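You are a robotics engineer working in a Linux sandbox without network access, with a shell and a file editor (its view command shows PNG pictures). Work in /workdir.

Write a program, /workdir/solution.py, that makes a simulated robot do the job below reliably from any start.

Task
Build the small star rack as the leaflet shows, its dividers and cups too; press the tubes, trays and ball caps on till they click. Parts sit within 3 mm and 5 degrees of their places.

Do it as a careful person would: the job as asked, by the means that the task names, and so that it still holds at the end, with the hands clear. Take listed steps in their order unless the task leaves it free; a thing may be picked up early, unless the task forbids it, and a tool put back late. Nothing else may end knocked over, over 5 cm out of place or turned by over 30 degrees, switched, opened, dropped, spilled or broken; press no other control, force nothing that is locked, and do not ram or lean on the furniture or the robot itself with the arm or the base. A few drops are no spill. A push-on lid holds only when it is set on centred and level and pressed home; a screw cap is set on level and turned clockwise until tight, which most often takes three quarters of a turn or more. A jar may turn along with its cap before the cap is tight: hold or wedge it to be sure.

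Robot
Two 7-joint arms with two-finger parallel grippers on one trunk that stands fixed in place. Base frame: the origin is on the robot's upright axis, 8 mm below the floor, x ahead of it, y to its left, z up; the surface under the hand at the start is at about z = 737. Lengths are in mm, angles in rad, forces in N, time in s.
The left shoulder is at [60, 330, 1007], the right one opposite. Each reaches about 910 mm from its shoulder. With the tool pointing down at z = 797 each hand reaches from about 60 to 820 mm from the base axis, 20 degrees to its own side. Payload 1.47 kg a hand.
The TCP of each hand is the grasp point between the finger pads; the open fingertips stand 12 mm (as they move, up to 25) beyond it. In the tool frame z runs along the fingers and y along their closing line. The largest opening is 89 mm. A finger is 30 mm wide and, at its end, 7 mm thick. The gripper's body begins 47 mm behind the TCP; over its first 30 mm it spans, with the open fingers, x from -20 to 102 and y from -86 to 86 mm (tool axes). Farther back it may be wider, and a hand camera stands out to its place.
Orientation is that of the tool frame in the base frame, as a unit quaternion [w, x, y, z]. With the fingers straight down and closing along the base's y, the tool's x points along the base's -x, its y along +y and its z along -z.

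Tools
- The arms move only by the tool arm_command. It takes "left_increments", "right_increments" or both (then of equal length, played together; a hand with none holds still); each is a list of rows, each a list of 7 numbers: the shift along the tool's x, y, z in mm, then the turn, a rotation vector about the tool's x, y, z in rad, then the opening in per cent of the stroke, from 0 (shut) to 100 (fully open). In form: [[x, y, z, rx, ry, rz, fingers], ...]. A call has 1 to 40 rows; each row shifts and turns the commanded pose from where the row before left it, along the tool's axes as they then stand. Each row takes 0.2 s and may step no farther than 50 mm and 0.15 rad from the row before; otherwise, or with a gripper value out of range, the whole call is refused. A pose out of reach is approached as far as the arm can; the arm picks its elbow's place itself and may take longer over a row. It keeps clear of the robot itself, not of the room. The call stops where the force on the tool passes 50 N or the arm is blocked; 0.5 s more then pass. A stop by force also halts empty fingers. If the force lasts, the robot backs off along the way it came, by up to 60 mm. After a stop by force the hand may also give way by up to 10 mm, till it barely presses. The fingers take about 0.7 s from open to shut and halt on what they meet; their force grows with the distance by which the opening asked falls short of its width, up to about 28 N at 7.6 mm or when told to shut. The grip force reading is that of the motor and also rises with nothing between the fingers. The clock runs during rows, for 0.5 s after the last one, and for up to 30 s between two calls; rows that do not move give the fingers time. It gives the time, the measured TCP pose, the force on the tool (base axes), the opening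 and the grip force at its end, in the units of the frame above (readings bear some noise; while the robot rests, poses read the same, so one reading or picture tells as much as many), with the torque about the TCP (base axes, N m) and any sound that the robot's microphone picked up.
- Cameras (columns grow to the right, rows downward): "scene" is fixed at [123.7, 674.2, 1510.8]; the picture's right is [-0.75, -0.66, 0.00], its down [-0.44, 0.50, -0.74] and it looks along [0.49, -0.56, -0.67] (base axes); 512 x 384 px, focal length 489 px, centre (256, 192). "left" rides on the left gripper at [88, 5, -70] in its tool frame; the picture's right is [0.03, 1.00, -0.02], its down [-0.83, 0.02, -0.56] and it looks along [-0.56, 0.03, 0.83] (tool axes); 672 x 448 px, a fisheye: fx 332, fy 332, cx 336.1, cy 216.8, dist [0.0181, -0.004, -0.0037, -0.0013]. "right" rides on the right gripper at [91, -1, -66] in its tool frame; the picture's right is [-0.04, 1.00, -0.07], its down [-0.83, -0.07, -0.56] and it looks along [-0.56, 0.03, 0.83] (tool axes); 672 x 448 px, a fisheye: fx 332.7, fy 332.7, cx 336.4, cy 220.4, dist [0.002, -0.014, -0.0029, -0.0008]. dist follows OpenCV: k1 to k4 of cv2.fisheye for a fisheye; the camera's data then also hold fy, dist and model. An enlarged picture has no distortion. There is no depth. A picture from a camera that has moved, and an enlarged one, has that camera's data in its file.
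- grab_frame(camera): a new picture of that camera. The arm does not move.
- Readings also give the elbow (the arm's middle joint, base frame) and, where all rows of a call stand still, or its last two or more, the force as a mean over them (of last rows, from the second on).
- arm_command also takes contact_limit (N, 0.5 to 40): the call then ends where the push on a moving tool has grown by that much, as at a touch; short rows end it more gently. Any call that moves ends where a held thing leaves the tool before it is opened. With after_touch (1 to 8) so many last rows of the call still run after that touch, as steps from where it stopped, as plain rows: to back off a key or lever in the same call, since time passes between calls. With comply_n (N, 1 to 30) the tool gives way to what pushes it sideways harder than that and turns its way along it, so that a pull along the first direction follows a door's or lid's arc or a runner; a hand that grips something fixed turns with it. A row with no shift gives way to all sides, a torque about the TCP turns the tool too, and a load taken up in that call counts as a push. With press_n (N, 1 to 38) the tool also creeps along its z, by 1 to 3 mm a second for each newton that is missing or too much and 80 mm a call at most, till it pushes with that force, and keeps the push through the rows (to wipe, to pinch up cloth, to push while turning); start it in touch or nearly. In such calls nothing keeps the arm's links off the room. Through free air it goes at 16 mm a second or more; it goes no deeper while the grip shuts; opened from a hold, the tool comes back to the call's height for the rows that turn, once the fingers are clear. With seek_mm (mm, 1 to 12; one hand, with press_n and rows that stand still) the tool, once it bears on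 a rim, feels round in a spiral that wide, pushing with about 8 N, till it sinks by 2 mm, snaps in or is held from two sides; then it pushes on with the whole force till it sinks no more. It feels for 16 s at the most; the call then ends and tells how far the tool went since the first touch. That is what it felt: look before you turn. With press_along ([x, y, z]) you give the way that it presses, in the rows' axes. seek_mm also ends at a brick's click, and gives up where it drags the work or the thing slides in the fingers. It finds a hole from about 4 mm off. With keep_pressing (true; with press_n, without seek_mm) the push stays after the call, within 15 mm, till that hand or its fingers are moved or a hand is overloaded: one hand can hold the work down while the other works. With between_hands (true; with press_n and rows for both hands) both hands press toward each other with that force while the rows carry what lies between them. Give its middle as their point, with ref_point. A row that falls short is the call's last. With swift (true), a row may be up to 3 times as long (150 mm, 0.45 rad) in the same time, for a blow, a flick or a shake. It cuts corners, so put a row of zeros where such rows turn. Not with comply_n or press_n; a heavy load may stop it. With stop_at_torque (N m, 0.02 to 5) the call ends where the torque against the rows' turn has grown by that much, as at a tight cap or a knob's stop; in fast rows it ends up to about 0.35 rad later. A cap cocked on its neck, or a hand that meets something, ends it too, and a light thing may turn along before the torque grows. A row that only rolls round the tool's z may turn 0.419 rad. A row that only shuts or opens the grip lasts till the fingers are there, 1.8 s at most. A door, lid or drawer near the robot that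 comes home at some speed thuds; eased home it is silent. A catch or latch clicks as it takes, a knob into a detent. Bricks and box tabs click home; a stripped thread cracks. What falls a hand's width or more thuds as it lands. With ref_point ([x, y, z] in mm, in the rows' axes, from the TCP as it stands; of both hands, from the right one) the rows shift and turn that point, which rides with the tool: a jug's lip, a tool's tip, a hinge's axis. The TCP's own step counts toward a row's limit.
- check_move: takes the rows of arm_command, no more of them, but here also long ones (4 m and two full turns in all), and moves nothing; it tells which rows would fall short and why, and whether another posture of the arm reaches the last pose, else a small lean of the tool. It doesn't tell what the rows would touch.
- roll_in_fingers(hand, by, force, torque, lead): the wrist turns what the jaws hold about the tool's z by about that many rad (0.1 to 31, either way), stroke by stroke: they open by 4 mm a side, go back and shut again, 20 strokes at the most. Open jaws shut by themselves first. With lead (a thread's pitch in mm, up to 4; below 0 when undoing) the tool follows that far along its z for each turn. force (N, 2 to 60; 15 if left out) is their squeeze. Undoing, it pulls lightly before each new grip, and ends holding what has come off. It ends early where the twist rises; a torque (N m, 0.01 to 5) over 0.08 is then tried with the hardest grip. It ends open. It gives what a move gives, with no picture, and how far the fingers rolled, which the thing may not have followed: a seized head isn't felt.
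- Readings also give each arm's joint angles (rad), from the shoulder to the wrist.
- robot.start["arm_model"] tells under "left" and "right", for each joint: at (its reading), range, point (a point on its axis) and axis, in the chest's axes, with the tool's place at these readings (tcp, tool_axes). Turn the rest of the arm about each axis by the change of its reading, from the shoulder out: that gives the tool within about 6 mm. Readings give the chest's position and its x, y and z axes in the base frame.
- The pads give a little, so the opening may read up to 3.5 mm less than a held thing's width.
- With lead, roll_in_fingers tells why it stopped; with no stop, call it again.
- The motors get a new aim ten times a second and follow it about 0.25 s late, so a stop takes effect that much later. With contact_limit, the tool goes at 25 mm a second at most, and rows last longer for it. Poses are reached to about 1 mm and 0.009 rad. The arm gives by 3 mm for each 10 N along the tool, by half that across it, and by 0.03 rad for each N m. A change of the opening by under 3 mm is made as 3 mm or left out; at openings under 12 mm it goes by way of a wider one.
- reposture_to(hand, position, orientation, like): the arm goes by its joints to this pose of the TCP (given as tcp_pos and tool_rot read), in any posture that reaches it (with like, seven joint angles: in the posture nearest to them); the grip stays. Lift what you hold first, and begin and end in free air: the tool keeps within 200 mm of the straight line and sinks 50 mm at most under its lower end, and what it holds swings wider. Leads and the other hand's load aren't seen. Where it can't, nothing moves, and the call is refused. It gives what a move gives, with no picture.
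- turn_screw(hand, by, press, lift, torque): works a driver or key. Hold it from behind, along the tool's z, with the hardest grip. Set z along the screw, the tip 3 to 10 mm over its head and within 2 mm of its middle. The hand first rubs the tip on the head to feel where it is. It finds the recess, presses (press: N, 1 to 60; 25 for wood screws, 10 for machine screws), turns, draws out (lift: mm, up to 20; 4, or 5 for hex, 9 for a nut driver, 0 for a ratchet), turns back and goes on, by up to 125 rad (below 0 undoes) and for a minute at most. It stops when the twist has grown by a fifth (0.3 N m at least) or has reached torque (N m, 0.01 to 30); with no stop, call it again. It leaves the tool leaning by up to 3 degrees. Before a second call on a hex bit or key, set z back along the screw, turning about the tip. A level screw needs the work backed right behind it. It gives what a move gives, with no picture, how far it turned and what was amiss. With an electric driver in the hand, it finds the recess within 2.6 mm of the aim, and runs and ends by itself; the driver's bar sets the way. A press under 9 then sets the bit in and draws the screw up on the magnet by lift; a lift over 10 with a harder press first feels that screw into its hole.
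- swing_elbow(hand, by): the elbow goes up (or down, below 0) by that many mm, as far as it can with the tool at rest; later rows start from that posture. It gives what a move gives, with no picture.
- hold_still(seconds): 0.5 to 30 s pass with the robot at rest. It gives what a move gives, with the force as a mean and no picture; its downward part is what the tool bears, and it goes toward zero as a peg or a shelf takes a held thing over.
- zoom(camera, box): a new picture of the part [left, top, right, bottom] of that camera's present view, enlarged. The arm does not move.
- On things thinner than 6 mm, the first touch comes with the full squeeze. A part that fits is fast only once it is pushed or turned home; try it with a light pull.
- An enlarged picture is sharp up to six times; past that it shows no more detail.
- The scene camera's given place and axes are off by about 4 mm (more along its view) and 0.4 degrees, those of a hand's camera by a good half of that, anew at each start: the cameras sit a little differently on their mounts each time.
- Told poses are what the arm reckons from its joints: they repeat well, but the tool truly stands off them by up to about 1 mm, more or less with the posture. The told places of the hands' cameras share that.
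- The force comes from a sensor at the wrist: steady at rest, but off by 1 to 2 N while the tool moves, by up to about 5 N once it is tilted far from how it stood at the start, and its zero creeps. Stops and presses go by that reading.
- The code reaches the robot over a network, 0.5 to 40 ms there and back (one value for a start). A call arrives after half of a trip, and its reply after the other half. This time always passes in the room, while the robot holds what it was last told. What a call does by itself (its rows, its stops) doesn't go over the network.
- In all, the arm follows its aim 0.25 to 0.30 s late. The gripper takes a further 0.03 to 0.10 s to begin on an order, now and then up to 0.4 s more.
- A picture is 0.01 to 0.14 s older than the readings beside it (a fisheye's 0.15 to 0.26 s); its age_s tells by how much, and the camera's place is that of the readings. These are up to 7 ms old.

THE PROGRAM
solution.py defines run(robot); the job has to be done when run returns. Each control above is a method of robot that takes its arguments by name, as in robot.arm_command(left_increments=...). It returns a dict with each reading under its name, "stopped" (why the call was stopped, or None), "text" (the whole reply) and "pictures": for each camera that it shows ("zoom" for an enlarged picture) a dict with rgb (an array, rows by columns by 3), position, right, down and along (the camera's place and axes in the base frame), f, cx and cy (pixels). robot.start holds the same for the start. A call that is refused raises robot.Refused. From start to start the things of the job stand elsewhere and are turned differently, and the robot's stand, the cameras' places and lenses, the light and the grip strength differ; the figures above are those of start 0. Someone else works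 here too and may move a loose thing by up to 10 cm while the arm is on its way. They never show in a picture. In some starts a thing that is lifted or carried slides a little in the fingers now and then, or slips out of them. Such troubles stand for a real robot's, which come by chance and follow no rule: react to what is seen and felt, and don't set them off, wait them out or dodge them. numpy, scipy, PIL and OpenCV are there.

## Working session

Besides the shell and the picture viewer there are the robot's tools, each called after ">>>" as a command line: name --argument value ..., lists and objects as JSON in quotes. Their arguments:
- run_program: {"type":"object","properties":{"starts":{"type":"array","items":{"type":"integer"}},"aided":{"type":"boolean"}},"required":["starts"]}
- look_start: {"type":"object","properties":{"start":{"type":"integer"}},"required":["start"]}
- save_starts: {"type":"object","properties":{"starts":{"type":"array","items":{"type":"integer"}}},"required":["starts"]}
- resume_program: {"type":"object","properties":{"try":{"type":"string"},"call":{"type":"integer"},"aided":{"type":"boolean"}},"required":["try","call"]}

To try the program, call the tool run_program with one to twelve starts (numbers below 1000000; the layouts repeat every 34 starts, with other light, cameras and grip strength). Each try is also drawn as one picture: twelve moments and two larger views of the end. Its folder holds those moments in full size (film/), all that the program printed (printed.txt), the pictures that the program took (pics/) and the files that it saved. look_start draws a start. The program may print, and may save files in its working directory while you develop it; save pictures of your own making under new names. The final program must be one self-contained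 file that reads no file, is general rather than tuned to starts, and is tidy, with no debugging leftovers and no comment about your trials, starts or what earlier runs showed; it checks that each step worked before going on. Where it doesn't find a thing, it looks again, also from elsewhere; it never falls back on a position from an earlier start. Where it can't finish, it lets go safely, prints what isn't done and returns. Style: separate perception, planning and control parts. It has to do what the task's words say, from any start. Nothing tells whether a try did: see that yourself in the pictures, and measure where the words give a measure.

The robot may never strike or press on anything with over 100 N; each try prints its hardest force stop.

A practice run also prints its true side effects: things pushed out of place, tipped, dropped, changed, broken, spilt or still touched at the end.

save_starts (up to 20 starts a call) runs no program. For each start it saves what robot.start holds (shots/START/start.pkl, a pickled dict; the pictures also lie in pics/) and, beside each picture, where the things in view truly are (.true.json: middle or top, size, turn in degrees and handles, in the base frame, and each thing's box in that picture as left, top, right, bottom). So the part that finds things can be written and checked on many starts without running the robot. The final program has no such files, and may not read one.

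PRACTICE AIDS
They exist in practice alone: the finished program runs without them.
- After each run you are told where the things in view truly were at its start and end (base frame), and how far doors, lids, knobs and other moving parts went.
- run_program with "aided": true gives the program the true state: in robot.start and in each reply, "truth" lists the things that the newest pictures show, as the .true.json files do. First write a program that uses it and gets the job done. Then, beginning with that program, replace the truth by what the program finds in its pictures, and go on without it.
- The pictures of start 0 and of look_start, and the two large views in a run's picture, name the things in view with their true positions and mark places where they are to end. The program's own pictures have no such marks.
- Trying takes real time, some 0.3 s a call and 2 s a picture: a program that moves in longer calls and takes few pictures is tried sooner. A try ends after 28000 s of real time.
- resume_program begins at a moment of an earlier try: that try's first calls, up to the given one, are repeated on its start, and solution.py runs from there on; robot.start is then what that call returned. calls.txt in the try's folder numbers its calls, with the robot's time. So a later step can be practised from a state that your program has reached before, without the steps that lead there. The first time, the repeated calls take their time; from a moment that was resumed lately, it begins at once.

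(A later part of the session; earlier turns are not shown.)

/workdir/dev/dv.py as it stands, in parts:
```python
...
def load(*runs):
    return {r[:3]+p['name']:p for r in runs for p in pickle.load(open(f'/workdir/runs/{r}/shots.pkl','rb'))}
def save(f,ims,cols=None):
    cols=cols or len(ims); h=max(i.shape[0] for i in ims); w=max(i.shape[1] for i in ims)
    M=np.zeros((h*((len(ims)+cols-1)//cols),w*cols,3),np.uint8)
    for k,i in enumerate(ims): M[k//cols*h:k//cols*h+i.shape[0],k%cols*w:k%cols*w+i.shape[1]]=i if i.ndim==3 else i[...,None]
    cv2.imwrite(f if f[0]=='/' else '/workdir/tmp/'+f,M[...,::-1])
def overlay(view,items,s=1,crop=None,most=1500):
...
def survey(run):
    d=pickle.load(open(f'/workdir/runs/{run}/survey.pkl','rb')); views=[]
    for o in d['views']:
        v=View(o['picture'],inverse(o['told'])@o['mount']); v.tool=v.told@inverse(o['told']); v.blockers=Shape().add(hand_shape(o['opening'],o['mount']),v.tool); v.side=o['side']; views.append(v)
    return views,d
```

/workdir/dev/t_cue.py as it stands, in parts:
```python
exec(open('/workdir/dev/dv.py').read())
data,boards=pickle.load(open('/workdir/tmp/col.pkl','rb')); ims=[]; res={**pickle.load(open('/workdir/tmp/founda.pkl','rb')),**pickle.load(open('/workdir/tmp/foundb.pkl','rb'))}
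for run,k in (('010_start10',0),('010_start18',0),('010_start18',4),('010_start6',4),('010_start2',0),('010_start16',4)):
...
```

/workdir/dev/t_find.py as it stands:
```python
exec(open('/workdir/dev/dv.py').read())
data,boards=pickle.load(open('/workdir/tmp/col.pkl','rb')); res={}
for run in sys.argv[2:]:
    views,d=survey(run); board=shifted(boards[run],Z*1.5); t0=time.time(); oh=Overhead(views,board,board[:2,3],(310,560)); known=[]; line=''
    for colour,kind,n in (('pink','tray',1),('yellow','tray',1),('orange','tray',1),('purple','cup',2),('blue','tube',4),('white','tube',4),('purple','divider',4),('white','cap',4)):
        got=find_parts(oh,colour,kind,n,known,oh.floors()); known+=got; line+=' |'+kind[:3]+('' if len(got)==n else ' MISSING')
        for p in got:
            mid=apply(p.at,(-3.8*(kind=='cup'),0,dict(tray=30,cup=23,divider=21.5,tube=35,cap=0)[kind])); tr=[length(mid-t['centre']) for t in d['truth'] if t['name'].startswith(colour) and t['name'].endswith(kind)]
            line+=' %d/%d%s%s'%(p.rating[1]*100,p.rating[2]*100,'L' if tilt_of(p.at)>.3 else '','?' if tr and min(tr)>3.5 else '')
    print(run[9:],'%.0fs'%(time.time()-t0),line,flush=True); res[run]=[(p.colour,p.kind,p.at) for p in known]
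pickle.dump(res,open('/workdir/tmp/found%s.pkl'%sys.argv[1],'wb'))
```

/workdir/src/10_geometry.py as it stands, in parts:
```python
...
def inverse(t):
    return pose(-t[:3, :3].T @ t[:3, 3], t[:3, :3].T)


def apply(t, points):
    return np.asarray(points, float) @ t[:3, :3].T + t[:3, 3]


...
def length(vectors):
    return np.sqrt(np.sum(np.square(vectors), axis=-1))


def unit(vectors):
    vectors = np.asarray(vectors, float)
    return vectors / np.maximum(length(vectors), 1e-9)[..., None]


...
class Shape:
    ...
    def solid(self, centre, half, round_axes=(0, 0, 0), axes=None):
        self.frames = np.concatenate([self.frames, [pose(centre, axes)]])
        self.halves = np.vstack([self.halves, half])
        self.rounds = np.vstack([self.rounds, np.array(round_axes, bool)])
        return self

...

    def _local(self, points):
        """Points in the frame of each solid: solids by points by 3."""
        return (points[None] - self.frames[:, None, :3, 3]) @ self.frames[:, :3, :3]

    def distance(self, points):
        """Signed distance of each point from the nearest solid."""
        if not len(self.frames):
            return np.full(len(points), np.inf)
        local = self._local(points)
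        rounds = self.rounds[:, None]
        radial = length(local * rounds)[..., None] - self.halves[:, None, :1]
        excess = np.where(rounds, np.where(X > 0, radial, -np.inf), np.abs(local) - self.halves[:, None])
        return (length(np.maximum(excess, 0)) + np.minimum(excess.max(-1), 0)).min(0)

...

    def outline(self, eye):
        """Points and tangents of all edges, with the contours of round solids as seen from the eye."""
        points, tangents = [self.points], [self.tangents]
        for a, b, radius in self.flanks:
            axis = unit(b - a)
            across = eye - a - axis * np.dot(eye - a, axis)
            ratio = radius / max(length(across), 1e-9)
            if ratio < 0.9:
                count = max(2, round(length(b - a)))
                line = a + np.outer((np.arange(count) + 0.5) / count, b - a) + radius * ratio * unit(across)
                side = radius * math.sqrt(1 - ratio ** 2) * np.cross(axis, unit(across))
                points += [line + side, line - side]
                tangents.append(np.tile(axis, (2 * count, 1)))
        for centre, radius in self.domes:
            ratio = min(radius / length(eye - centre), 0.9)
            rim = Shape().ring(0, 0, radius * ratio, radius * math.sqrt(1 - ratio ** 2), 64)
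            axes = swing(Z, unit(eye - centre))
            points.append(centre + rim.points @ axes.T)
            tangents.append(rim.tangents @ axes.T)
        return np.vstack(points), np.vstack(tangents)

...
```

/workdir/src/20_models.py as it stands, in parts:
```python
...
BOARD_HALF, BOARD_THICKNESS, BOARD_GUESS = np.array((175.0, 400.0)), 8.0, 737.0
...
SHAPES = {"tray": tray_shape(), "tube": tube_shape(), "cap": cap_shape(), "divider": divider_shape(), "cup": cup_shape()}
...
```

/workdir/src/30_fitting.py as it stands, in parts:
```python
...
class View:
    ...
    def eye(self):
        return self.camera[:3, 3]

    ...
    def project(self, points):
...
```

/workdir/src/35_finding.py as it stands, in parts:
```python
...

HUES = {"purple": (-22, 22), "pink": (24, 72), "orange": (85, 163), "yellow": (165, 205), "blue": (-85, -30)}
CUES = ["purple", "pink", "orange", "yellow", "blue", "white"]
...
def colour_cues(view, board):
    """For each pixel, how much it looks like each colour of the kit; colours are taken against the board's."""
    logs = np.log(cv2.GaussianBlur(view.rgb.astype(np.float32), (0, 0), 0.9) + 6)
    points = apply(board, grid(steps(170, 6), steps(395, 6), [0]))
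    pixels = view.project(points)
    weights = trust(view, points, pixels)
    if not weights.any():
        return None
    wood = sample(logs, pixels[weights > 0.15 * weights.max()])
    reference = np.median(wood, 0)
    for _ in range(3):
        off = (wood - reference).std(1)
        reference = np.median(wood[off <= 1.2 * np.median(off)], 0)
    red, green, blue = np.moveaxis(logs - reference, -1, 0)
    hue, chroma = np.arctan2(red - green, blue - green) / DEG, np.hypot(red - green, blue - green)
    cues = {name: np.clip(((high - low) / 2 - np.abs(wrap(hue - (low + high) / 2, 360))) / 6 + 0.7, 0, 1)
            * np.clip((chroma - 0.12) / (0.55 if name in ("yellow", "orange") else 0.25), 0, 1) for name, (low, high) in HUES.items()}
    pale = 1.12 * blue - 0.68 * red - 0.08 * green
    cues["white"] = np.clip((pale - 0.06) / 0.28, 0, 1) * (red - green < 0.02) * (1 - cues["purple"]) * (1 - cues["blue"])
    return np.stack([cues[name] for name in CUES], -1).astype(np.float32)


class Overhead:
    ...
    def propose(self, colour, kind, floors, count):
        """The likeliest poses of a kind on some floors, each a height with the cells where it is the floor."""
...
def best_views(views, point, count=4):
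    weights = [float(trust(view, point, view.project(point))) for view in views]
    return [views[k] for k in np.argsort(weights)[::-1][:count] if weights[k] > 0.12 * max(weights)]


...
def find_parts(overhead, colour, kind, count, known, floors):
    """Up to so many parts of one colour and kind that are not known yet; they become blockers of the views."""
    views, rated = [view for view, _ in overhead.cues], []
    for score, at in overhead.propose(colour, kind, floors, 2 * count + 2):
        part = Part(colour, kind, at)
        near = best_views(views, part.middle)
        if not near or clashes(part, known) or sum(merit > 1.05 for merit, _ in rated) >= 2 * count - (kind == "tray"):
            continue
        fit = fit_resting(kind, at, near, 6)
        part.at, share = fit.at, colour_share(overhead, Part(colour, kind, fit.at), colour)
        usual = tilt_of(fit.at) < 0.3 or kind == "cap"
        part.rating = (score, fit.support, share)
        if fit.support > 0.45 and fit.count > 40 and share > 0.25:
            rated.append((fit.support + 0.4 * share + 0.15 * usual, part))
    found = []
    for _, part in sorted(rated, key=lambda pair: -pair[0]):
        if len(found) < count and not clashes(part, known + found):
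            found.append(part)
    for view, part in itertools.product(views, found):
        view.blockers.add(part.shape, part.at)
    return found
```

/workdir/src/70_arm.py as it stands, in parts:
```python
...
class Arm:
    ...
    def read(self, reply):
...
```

View /workdir/tmp/a.png

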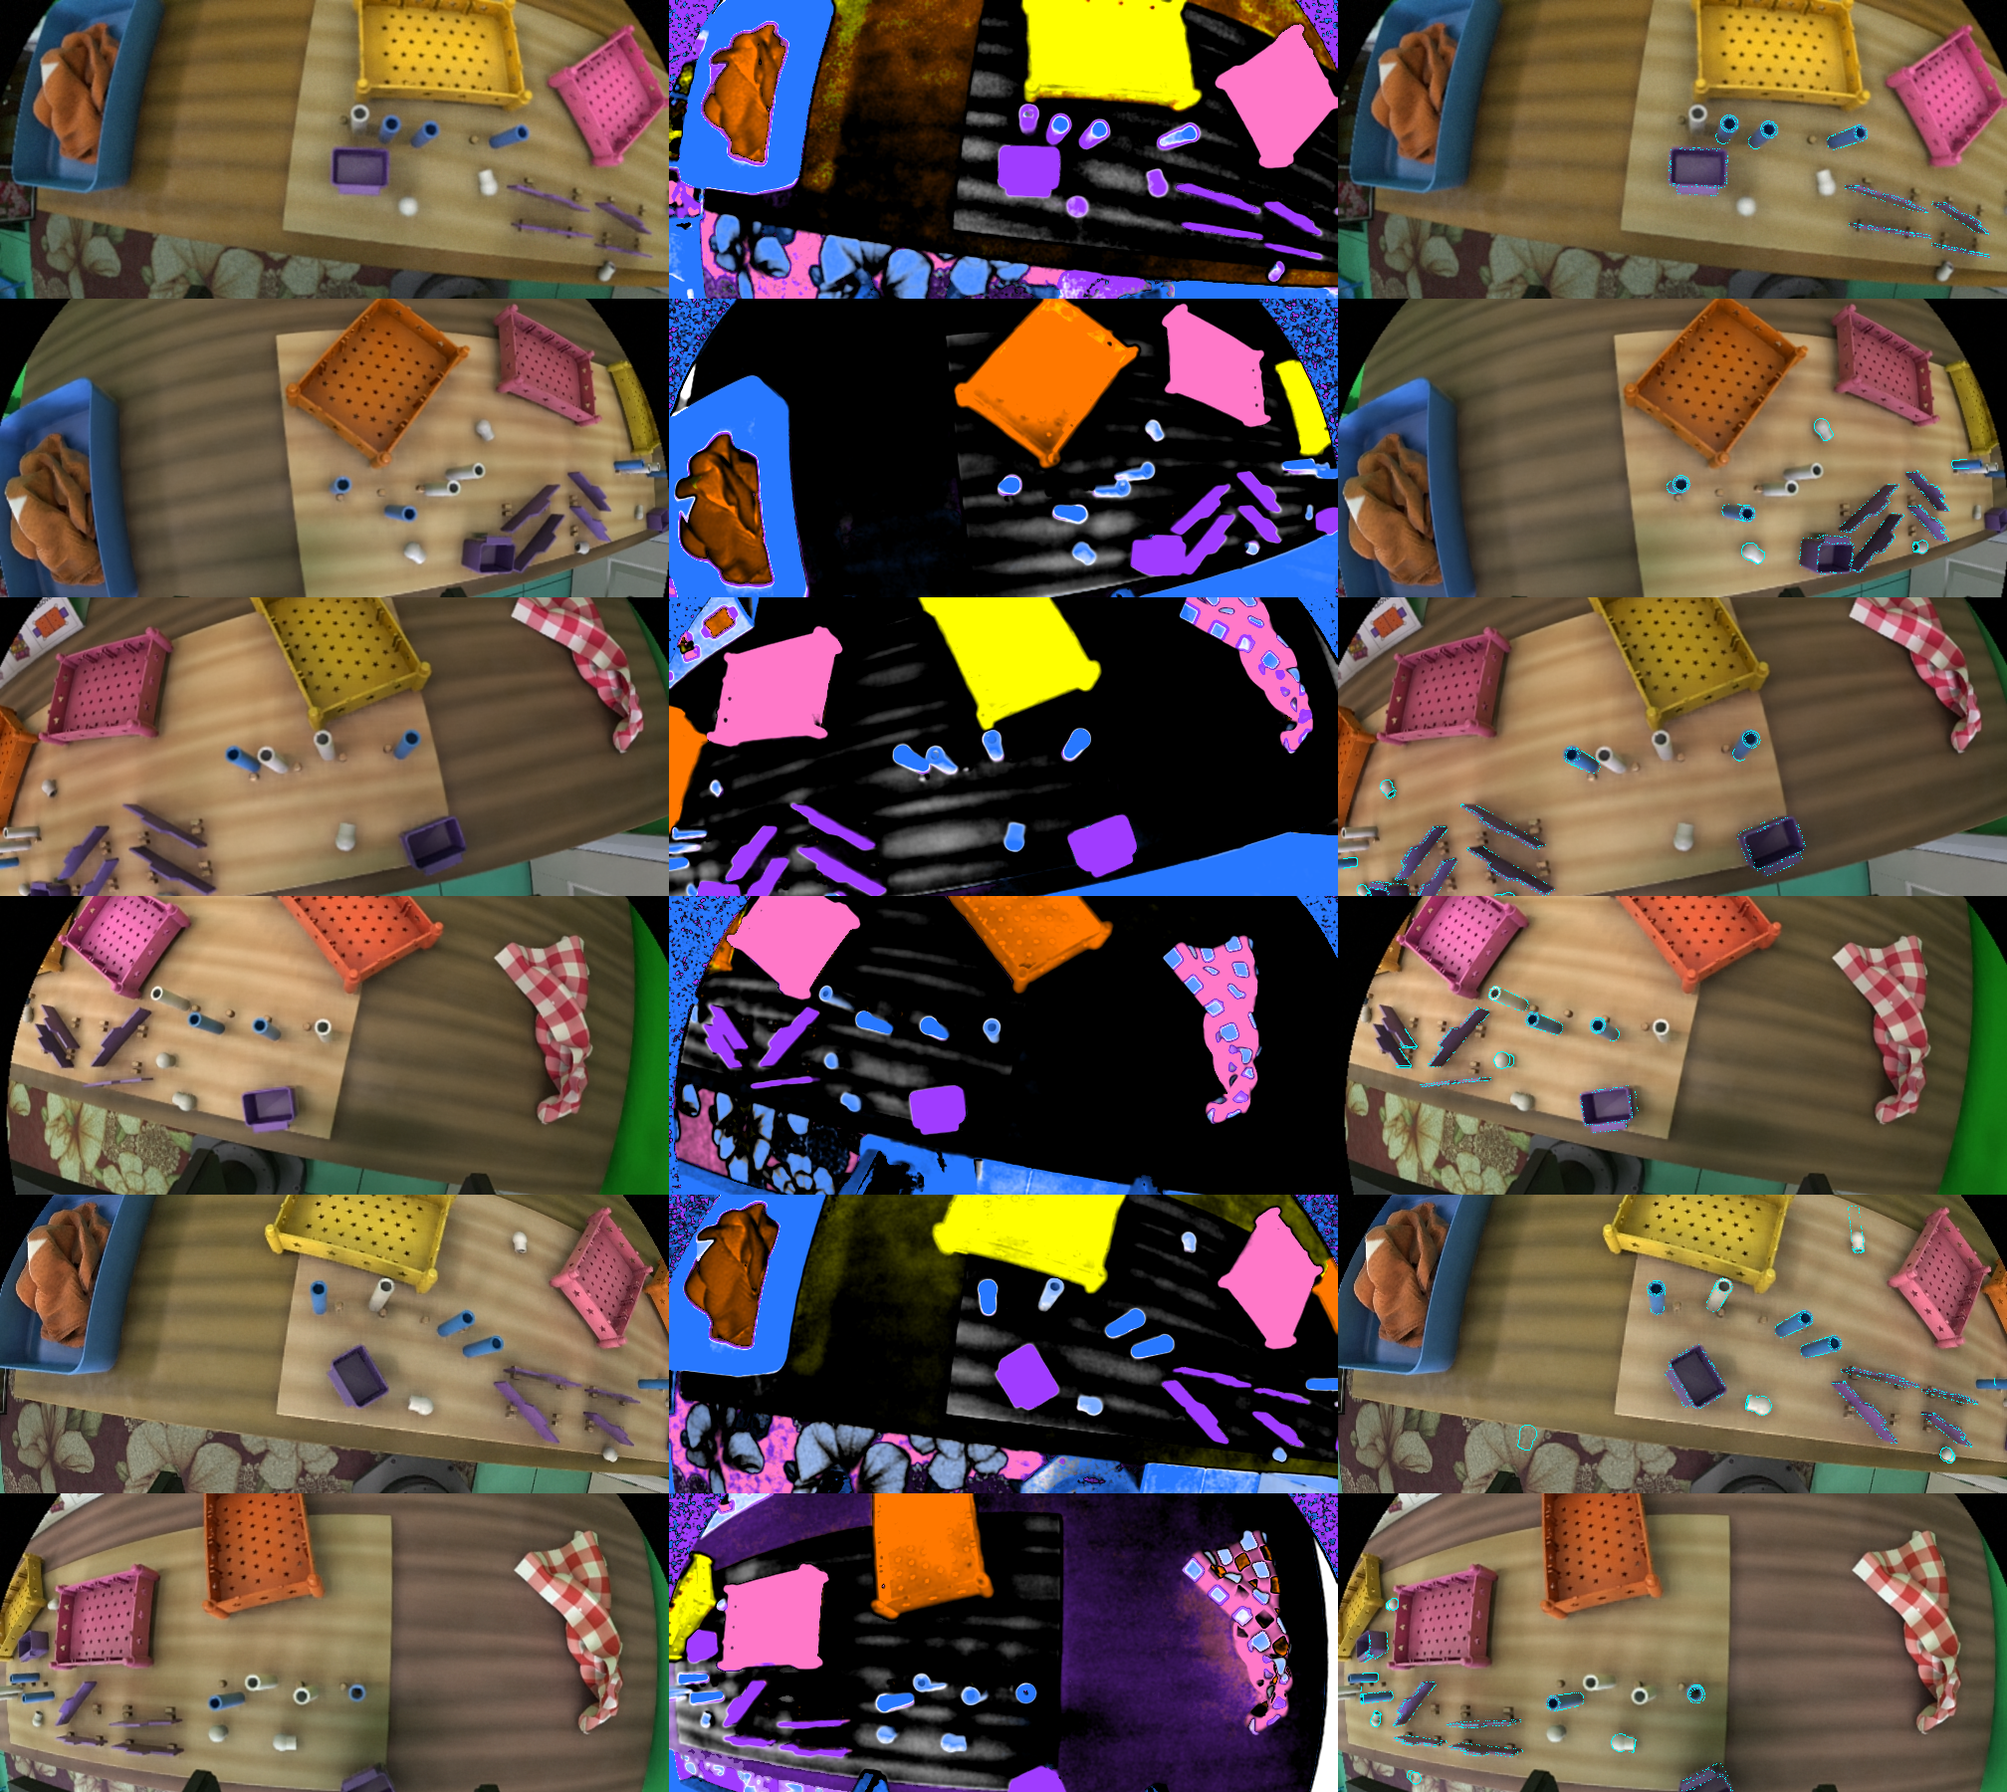

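```bash
cd /workdir; python - <<'E'
p='/workdir/src/35_finding.py'; s=open(p).read()
s=s.replace('''HUES = {"purple": (-22, 22), "pink": (24, 72), "orange": (85, 163), "yellow": (165, 205), "blue": (-85, -30)}''','''HUES = {"purple": (-25, 24), "pink": (24, 75), "orange": (82, 163), "yellow": (165, 205)}''')
s=s.replace('''    pale = 1.12 * blue - 0.68 * red - 0.08 * green
    cues["white"] = np.clip((pale - 0.06) / 0.28, 0, 1) * (red - green < 0.02) * (1 - cues["purple"]) * (1 - cues["blue"])
''','''    cues["blue"] = np.clip((blue - red - 0.5) / 0.35, 0, 1) * np.clip((green - red - 0.08) / 0.15, 0, 1)
    cues["white"] = (np.clip((1.12 * blue - 0.68 * red - 0.08 * green - 0.06) / 0.28, 0, 1) * (1 - cues["blue"])
                     * np.clip((0.1 + green - red) / 0.08, 0, 1) * np.clip((green + 0.6) / 0.3, 0, 1))
''')
open(p,'w').write(s)
p='/workdir/src/10_geometry.py'; s=open(p).read()
old=s[s.index('    def _local(self, points):'):s.index('    def outline(self, eye):')]
new='''    def _local(self, points, solids=slice(None)):
        """Points in the frame of each solid: solids by points by 3."""
        return (points[None] - self.frames[solids, None, :3, 3]) @ self.frames[solids, :3, :3]

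    def distance(self, points):
        """Signed distance of each point from the nearest solid."""
        local = self._local(points)
        rounds = self.rounds[:, None]
        radial = length(local * rounds)[..., None] - self.halves[:, None, :1]
        excess = np.where(rounds, np.where(X > 0, radial, -np.inf), np.abs(local) - self.halves[:, None])
        return (length(np.maximum(excess, 0)) + np.minimum(excess.max(-1), 0)).min(0)

    def hides(self, points, eye, grow=-0.12):
        """Whether a solid, grown by that much, lies between each point and the eye."""
        hidden = np.zeros(len(points), bool)
        if not len(self.frames) or not len(points):
            return hidden
        centres = self.frames[:, :3, 3] - eye
        radii = length(self.halves + max(grow, 0))
        along = centres @ unit(points - eye).T
        passes = (along > -radii[:, None]) & (along ** 2 > (np.sum(centres ** 2, 1) - radii ** 2)[:, None])
        solids, rays = np.nonzero(passes)
        frames, rounds = self.frames[solids], self.rounds[solids]
        start = np.einsum("ni,nij->nj", points[rays] - frames[:, :3, 3], frames[:, :3, :3])
        way = np.einsum("ni,nij->nj", eye - points[rays], frames[:, :3, :3])
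        way[np.abs(way) < 1e-9] = 1e-9
        halves = np.maximum(self.halves[solids] + grow, 0.01)
        near, far = (-halves - start) / way, (halves - start) / way
        enter, leave = np.minimum(near, far).max(-1), np.maximum(near, far).min(-1)
        start, way = start * rounds, way * rounds
        a, b = (way * way).sum(-1) + 1e-12, (start * way).sum(-1)
        square = b * b - a * ((start * start).sum(-1) - halves[:, 0] ** 2)
        root = np.sqrt(np.maximum(square, 0))
        enter, leave = np.maximum(enter, (-b - root) / a), np.minimum(leave, (-b + root) / a)
        hidden[rays[(square > 0) & (np.maximum(enter, 0) < np.minimum(leave, 1))]] = True
        return hidden

'''
s=s.replace(old,new).replace('''    def _local(self, points, solids=slice(None)):
        """Points in the frame of each solid: solids by points by 3."""
        return (points[None] - self.frames[solids, None, :3, 3]) @ self.frames[solids, :3, :3]

''','').replace("        local = self._local(points)\n","        local = (points[None] - self.frames[:, None, :3, 3]) @ self.frames[:, :3, :3]\n")
open(p,'w').write(s)
E
export OMP_NUM_THREADS=1; python -m cProfile -s cumtime dev/t_find.py c 010_start10 | head -40 | cut -c1-200
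```

```text
10 18s  |tra 64/99 |tra 77/75 |tra 67/84 |cup 63/97 55/92 |tub 70/95 65/93 62/91 52/81? |tub 73/85 69/72 53/83 49/79 |div 82/81 74/88 71/80 83/36? |cap 78/93L 77/96L 62/87 60/67L
         7560957 function calls (7544280 primitive calls) in 18.041 seconds

   Ordered by: cumulative time

   ncalls  tottime  percall  cumtime  percall filename:lineno(function)
    401/1    0.004    0.000   18.042   18.042 {built-in method builtins.exec}
        1    0.001    0.001   18.042   18.042 t_find.py:1(<module>)
        8    0.005    0.001   17.270    2.159 35_finding.py:202(find_parts)
      171    0.010    0.000   12.825    0.075 35_finding.py:166(fit_resting)
      278    0.145    0.001    9.325    0.034 30_fitting.py:199(refine_pose)
     5089    0.335    0.000    4.925    0.001 30_fitting.py:93(visible_edges)
        8    0.235    0.029    3.709    0.464 35_finding.py:131(propose)
     5448    0.080    0.000    3.681    0.001 30_fitting.py:177(edge_terms)
      284    0.432    0.002    3.450    0.012 30_fitting.py:153(search_pose)
     2120    1.807    0.001    3.369    0.002 35_finding.py:121(mean_cue)
    11554    1.259    0.000    2.875    0.000 10_geometry.py:170(hides)
    24936    2.571    0.000    2.571    0.000 {remap}
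    24616    0.174    0.000    2.557    0.000 30_fitting.py:84(sample)
     6356    0.546    0.000    2.477    0.000 30_fitting.py:112(find_edges)
     7288    0.099    0.000    1.856    0.000 30_fitting.py:105(edge_geometry)
    59305    0.910    0.000    1.803    0.000 30_fitting.py:29(project)
   244786    1.715    0.000    1.715    0.000 {method 'reduce' of 'numpy.ufunc' objects}
     6547    0.039    0.000    1.633    0.000 {built-in method builtins.sum}
      278    0.021    0.000    1.620    0.006 30_fitting.py:185(edge_support)
    25424    0.265    0.000    1.594    0.000 30_fitting.py:117(<genexpr>)
     7288    0.171    0.000    1.474    0.000 30_fitting.py:71(slopes)
    33548    0.168    0.000    1.436    0.000 35_finding.py:104(layer)
   156527    0.395    0.000    1.381    0.000 10_geometry.py:51(length)
    35903    0.392    0.000    1.259    0.000 numeric.py:1556(cross)
   170799    0.129    0.000    1.055    0.000 fromnumeric.py:2338(sum)
     6664    0.144    0.000    0.948    0.000 30_fitting.py:139(slopes)
     5089    0.134    0.000    0.938    0.000 10_geometry.py:195(outline)
   170799    0.153    0.000    0.905    0.000 fromnumeric.py:69(_wrapreduction)
       57    0.002    0.000    0.880    0.015 __init__.py:1(<module>)
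   107737    0.213    0.000    0.776    0.000 numeric.py:1482(moveaxis)
      171    0.014    0.000    0.561    0.003 35_finding.py:191(colour_share)
    24956    0.525    0.000    0.525    0.000 {built-in method numpy.ascontiguousarray}
      948    0.476    0.001    0.476    0.001 {GaussianBlur}
   215595    0.303    0.000    0.473    0.000 numeric.py:1420(normalize_axis_tuple)
```

```bash
cd /workdir; python - <<'E'
p='/workdir/src/35_finding.py'; s=open(p).read()
s=s.replace('''        if fit.support > 0.45 and fit.count > 40 and share > 0.25:
            rated.append((fit.support + 0.4 * share + 0.15 * usual, part))''','''        if fit.support > 0.38 and fit.count > 40 and share > 0.35:
            rated.append((fit.support + 0.6 * share + 0.15 * usual, part))''')
s=s.replace("sum(merit > 1.05 for merit, _ in rated) >= 2 * count - (kind == \"tray\")","(kind == \"tray\" and any(merit > 1.1 for merit, _ in rated))")
open(p,'w').write(s)
E
export OMP_NUM_THREADS=1; (python dev/t_find.py a 009_start0 010_start{1,2,4,6,7,8} > tmp/a.txt & python dev/t_find.py b 010_start{10,13,16,17,18,19} > tmp/b.txt; wait); cat tmp/a.txt tmp/b.txt
cat > dev/t_caps.py <<'E'
exec(open('/workdir/dev/dv.py').read())
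ims=[]; res={**pickle.load(open('/workdir/tmp/founda.pkl','rb')),**pickle.load(open('/workdir/tmp/foundb.pkl','rb'))}
for run in res:
    views,d=survey(run)
    for c,k,at in res[run]:
        if k=='cap':
            m=apply(at,(0,0,14)); v=best_views(views,m)[0]; u=(v.project(m)*3).astype(int); im=overlay(v,[(SHAPES[k],at)],3,most=40); im=np.pad(im,((60,60),(60,60),(0,0)))[u[1]:u[1]+120,u[0]:u[0]+120].copy(); cv2.putText(im,run[9:],(2,14),0,.45,(255,255,255)); ims.append(im)
save('a.png',ims,12)
E
python dev/t_caps.py
```

```text
0 15s  |tra 77/96 |tra 79/67 |tra 81/73 |cup 78/97 71/96 |tub 81/96? 74/94 70/91 69/90 |tub 78/89 76/85 76/78 71/84 |div 84/95 81/92 81/87 83/82 |cap 80/95L 78/93L 79/81 79/74L
1 14s  |tra 56/97 |tra 54/69 |tra 74/90 |cup 65/90 56/79 |tub 64/85? 60/72 53/69 60/57 |tub 76/63 65/66 68/59 58/47 |div 62/80 66/59 54/77 61/55 |cap 77/80L 69/90L 68/81L 62/88L
2 16s  |tra 65/98 |tra 85/88 |tra 57/85 |cup 69/96 62/97 |tub 80/88 72/95 74/93? 45/92 |tub 85/74 65/82 62/82? 58/76 |div 78/93 76/83 68/95 73/86 |cap 71/96L 70/90L 68/91L 65/84L
4 16s  |tra 64/99 |tra 80/82 |tra 77/82 |cup 76/93 59/96 |tub 68/94? 65/97 64/97 66/90 |tub 75/74 77/60 62/75 61/76 |div 66/64 58/77 60/63 54/72? |cap 64/94L 70/82L 66/89L 70/76L
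6 16s  |tra 74/98 |tra 81/60 |tra 81/75 |cup 68/93 65/76 |tub 75/96 78/90 74/93? 70/96 |tub 73/84 70/86 74/78 71/81 |div 89/95 86/95 85/94 83/97 |cap 72/95L 70/92L 70/91L 66/80
7 16s  |tra 75/99 |tra 70/86 |tra 84/89 |cup 62/99 61/94 |tub 80/92 71/89 65/89 65/82? |tub 79/75 76/78 57/92? 56/85? |div 77/93 76/82 70/90 70/84 |cap 77/94L 77/93L 64/94L 50/88
8 15s  |tra 76/97 |tra 86/92 |tra 71/95 |cup 72/93 56/93 |tub 79/90 78/88? 72/85 53/77 |tub 82/65 81/57 73/64 63/46 |div 87/82 79/81 72/83 55/76 |cap 72/85L 71/81L 62/83L 68/69
10 17s  |tra 64/99 |tra 77/75 |tra 67/84 |cup 63/97 55/92 |tub 70/95 65/93 62/91 52/81? |tub 73/85 69/72 53/83 41/92? |div 82/81 74/88 71/80 65/75 |cap 77/96L 78/93L 62/87 66/71L
13 17s  |tra 63/99 |tra 77/93 |tra 66/83 |cup 63/93 49/93 |tub 64/90 60/89 56/78? 50/82 |tub 68/82 70/78 65/77 57/84 |div 84/84 80/85 75/92 70/89 |cap 77/91L 83/75L 63/92L 59/96L
16 16s  |tra 77/99 |tra 65/86 |tra 60/81 |cup 69/94 63/92? |tub 72/92 65/92 66/90 69/66? |tub 75/77 68/79 68/73 63/80 |div 80/98 71/87 77/69 69/72 |cap 84/96L 75/97L 70/93L 63/93L
17 16s  |tra 63/90 |tra 87/92 |tra 76/69 |cup 70/94 43/85? |tub 87/95 76/91 64/87? 57/87 |tub 74/72 67/78 59/72 56/71 |div 75/88 61/86 64/76 60/66 |cap 70/84L 64/93L 67/82L 60/91L
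18 16s  |tra 73/99 |tra 76/93 |tra 78/86 |cup 70/94 63/99 |tub 74/94 69/97 70/92? 65/92 |tub 74/83 72/84 64/83 66/77 |div 85/98 83/98 76/99 76/99 |cap 73/91L 69/94L 70/90L 71/77L
19 17s  |tra 64/98 |tra 82/92 |tra 66/93 |cup 69/99 57/95? |tub 74/93 73/92 58/90 56/89? |tub 77/88 78/81 62/89 59/89 |div 77/85 67/96 66/95 67/86 |cap 80/96L 77/99L 77/97L 69/91
```

View /workdir/tmp/a.png

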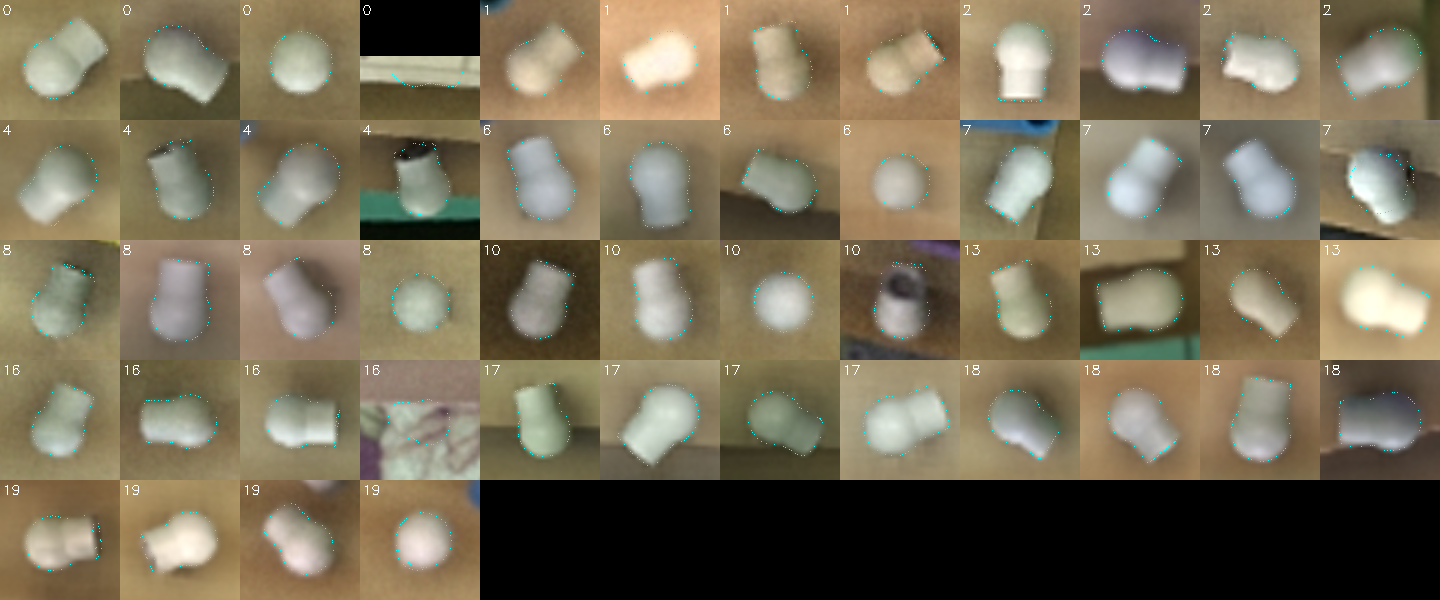

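```bash
cd /workdir; python - <<'E'
p='/workdir/src/35_finding.py'; s=open(p).read()
s=s.replace('''            rated.append((fit.support + 0.6 * share + 0.15 * usual, part))''','''            outside = (np.abs(apply(inverse(overhead.board), part.middle)[:2]) - BOARD_HALF).max()
            doubt = 0.2 * (len(near) < 2) + 0.2 * np.clip(outside / 60, 0, 1) * (kind != "tray")
            rated.append((fit.support + 0.5 * score + 0.3 * share + 0.15 * usual - doubt, part))''')
s=s.replace("any(merit > 1.1 for","any(merit > 1.2 for")
s=s.replace("overhead.propose(colour, kind, floors, 2 * count + 2)","overhead.propose(colour, kind, floors, 2 * count + 3)")
open(p,'w').write(s)
E
export OMP_NUM_THREADS=1; (python dev/t_find.py a 009_start0 010_start{1,2,4,6,7,8} > tmp/a.txt & python dev/t_find.py b 010_start{10,13,16,17,18,19} > tmp/b.txt; wait); cat tmp/a.txt tmp/b.txt | sed 's/.*|cup/|cup/'
cat > dev/t_show.py <<'E'
exec(open('/workdir/dev/dv.py').read())
ims=[]; res={**pickle.load(open('/workdir/tmp/founda.pkl','rb')),**pickle.load(open('/workdir/tmp/foundb.pkl','rb'))}
for a in sys.argv[1:]:
    run,k=a.split(':'); views,d=survey(run); ims.append(overlay(views[int(k)],[(SHAPES[k],at) for _,k,at in res[run] if k!='tray'],1.5,most=100)[:480])
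    print(run,[(c,np.round(at[:3,3]).tolist()) for c,k,at in res[run] if c=='white'])
save('a.png',ims,2)
E
python dev/t_show.py 010_start7:4 010_start10:4 010_start16:0 010_start16:4
```

```text
|cup 78/97 71/96 |tub 81/96? 74/94 70/91 69/90 |tub 78/89 76/85 76/78 71/84 |div 84/95 81/92 83/82 81/87 |cap 80/95L 78/93L 79/81 70/84
|cup 65/90 56/79 |tub 64/85? 60/72 60/57 53/69 |tub 76/63 65/66 68/59 58/47 |div 62/80 66/59 54/77 61/55 |cap 77/80L 69/90L 68/81L 62/88L
|cup 69/96 62/97 |tub 80/88 72/95 74/93? 45/92 |tub 85/74 65/82 62/82? 58/76 |div 78/93 68/95 76/83 73/86 |cap 71/96L 70/90L 68/91L 65/84L
|cup 76/93 59/96 |tub 64/97 68/94? 65/97 66/90 |tub 75/74 77/60 62/75 61/76 |div 58/77 60/63 66/64 54/72? |cap 64/94L 70/82L 66/89L 70/76L
|cup 68/93 65/76 |tub 75/96 78/90 74/93? 70/96 |tub 74/78 73/84 71/81 70/86 |div 89/95 86/95 85/94 83/97 |cap 70/91L 72/95L 70/92L 66/80
|cup 62/99 61/94 |tub 80/92 71/89 65/89 65/82? |tub 79/75 76/78 63/63 60/68 |div 77/93 70/90 76/82 70/84 |cap 77/93L 77/94L 64/94L 50/88
|cup 72/93 56/93 |tub 79/90 78/88? 72/85 53/77 |tub 82/65 81/57 73/64 63/46 |div 87/82 79/81 72/83 55/76 |cap 72/85L 71/81L 62/83L 68/69
|cup 63/97 55/92 |tub 70/95 65/93 62/91 52/81? |tub 73/85 69/72 53/83 49/79 |div 74/88 82/81 71/80 65/75 |cap 78/93L 77/96L 62/87 66/71L
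|cup 63/93 49/93 |tub 64/90 60/89 56/78? 50/82 |tub 68/82 65/77 70/78 57/84 |div 84/84 80/85 75/92 70/89 |cap 77/91L 63/92L 83/75L 59/96L
|cup 69/94 63/92? |tub 72/92 66/90 65/92 69/66? |tub 75/77 68/79 68/73 63/80 |div 80/98 71/87 77/69 69/72 |cap 84/96L 75/97L 70/93L 66/78
|cup 70/94 43/85? |tub 87/95 76/91 64/87? 57/87 |tub 74/72 67/78 59/72 56/71 |div 75/88 61/86 64/76 60/66 |cap 70/84L 64/93L 67/82L 60/91L
|cup 70/94 63/99 |tub 74/94 70/92? 69/97 65/92 |tub 74/83 72/84 64/83 66/77 |div 83/98 85/98 76/99 76/99 |cap 69/94L 70/90L 73/91L 71/77L
|cup 69/99 57/95? |tub 74/93 73/92 58/90 56/89? |tub 77/88 78/81 59/89 62/89 |div 77/85 67/96 66/95 67/86 |cap 80/96L 77/99L 77/97L 69/91
010_start7 [('white', [440.0, -466.0, 743.0]), ('white', [461.0, -335.0, 743.0]), ('white', [519.0, 122.0, 743.0]), ('white', [503.0, 194.0, 743.0]), ('white', [635.0, 164.0, 751.0]), ('white', [376.0, -522.0, 751.0]), ('white', [473.0, 39.0, 751.0]), ('white', [334.0, -233.0, 734.0])]
010_start10 [('white', [474.0, 336.0, 743.0]), ('white', [415.0, -333.0, 743.0]), ('white', [389.0, -186.0, 743.0]), ('white', [428.0, -223.0, 742.0]), ('white', [428.0, 192.0, 750.0]), ('white', [300.0, -414.0, 742.0]), ('white', [387.0, 284.0, 742.0]), ('white', [314.0, -20.0, 743.0])]
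010_start16 [('white', [392.0, -234.0, 730.0]), ('white', [379.0, -284.0, 731.0]), ('white', [381.0, 334.0, 730.0]), ('white', [368.0, 363.0, 730.0]), ('white', [335.0, 244.0, 737.0]), ('white', [532.0, 206.0, 737.0]), ('white', [319.0, -267.0, 739.0]), ('white', [327.0, -169.0, 730.0])]
010_start16 [('white', [392.0, -234.0, 730.0]), ('white', [379.0, -284.0, 731.0]), ('white', [381.0, 334.0, 730.0]), ('white', [368.0, 363.0, 730.0]), ('white', [335.0, 244.0, 737.0]), ('white', [532.0, 206.0, 737.0]), ('white', [319.0, -267.0, 739.0]), ('white', [327.0, -169.0, 730.0])]
```

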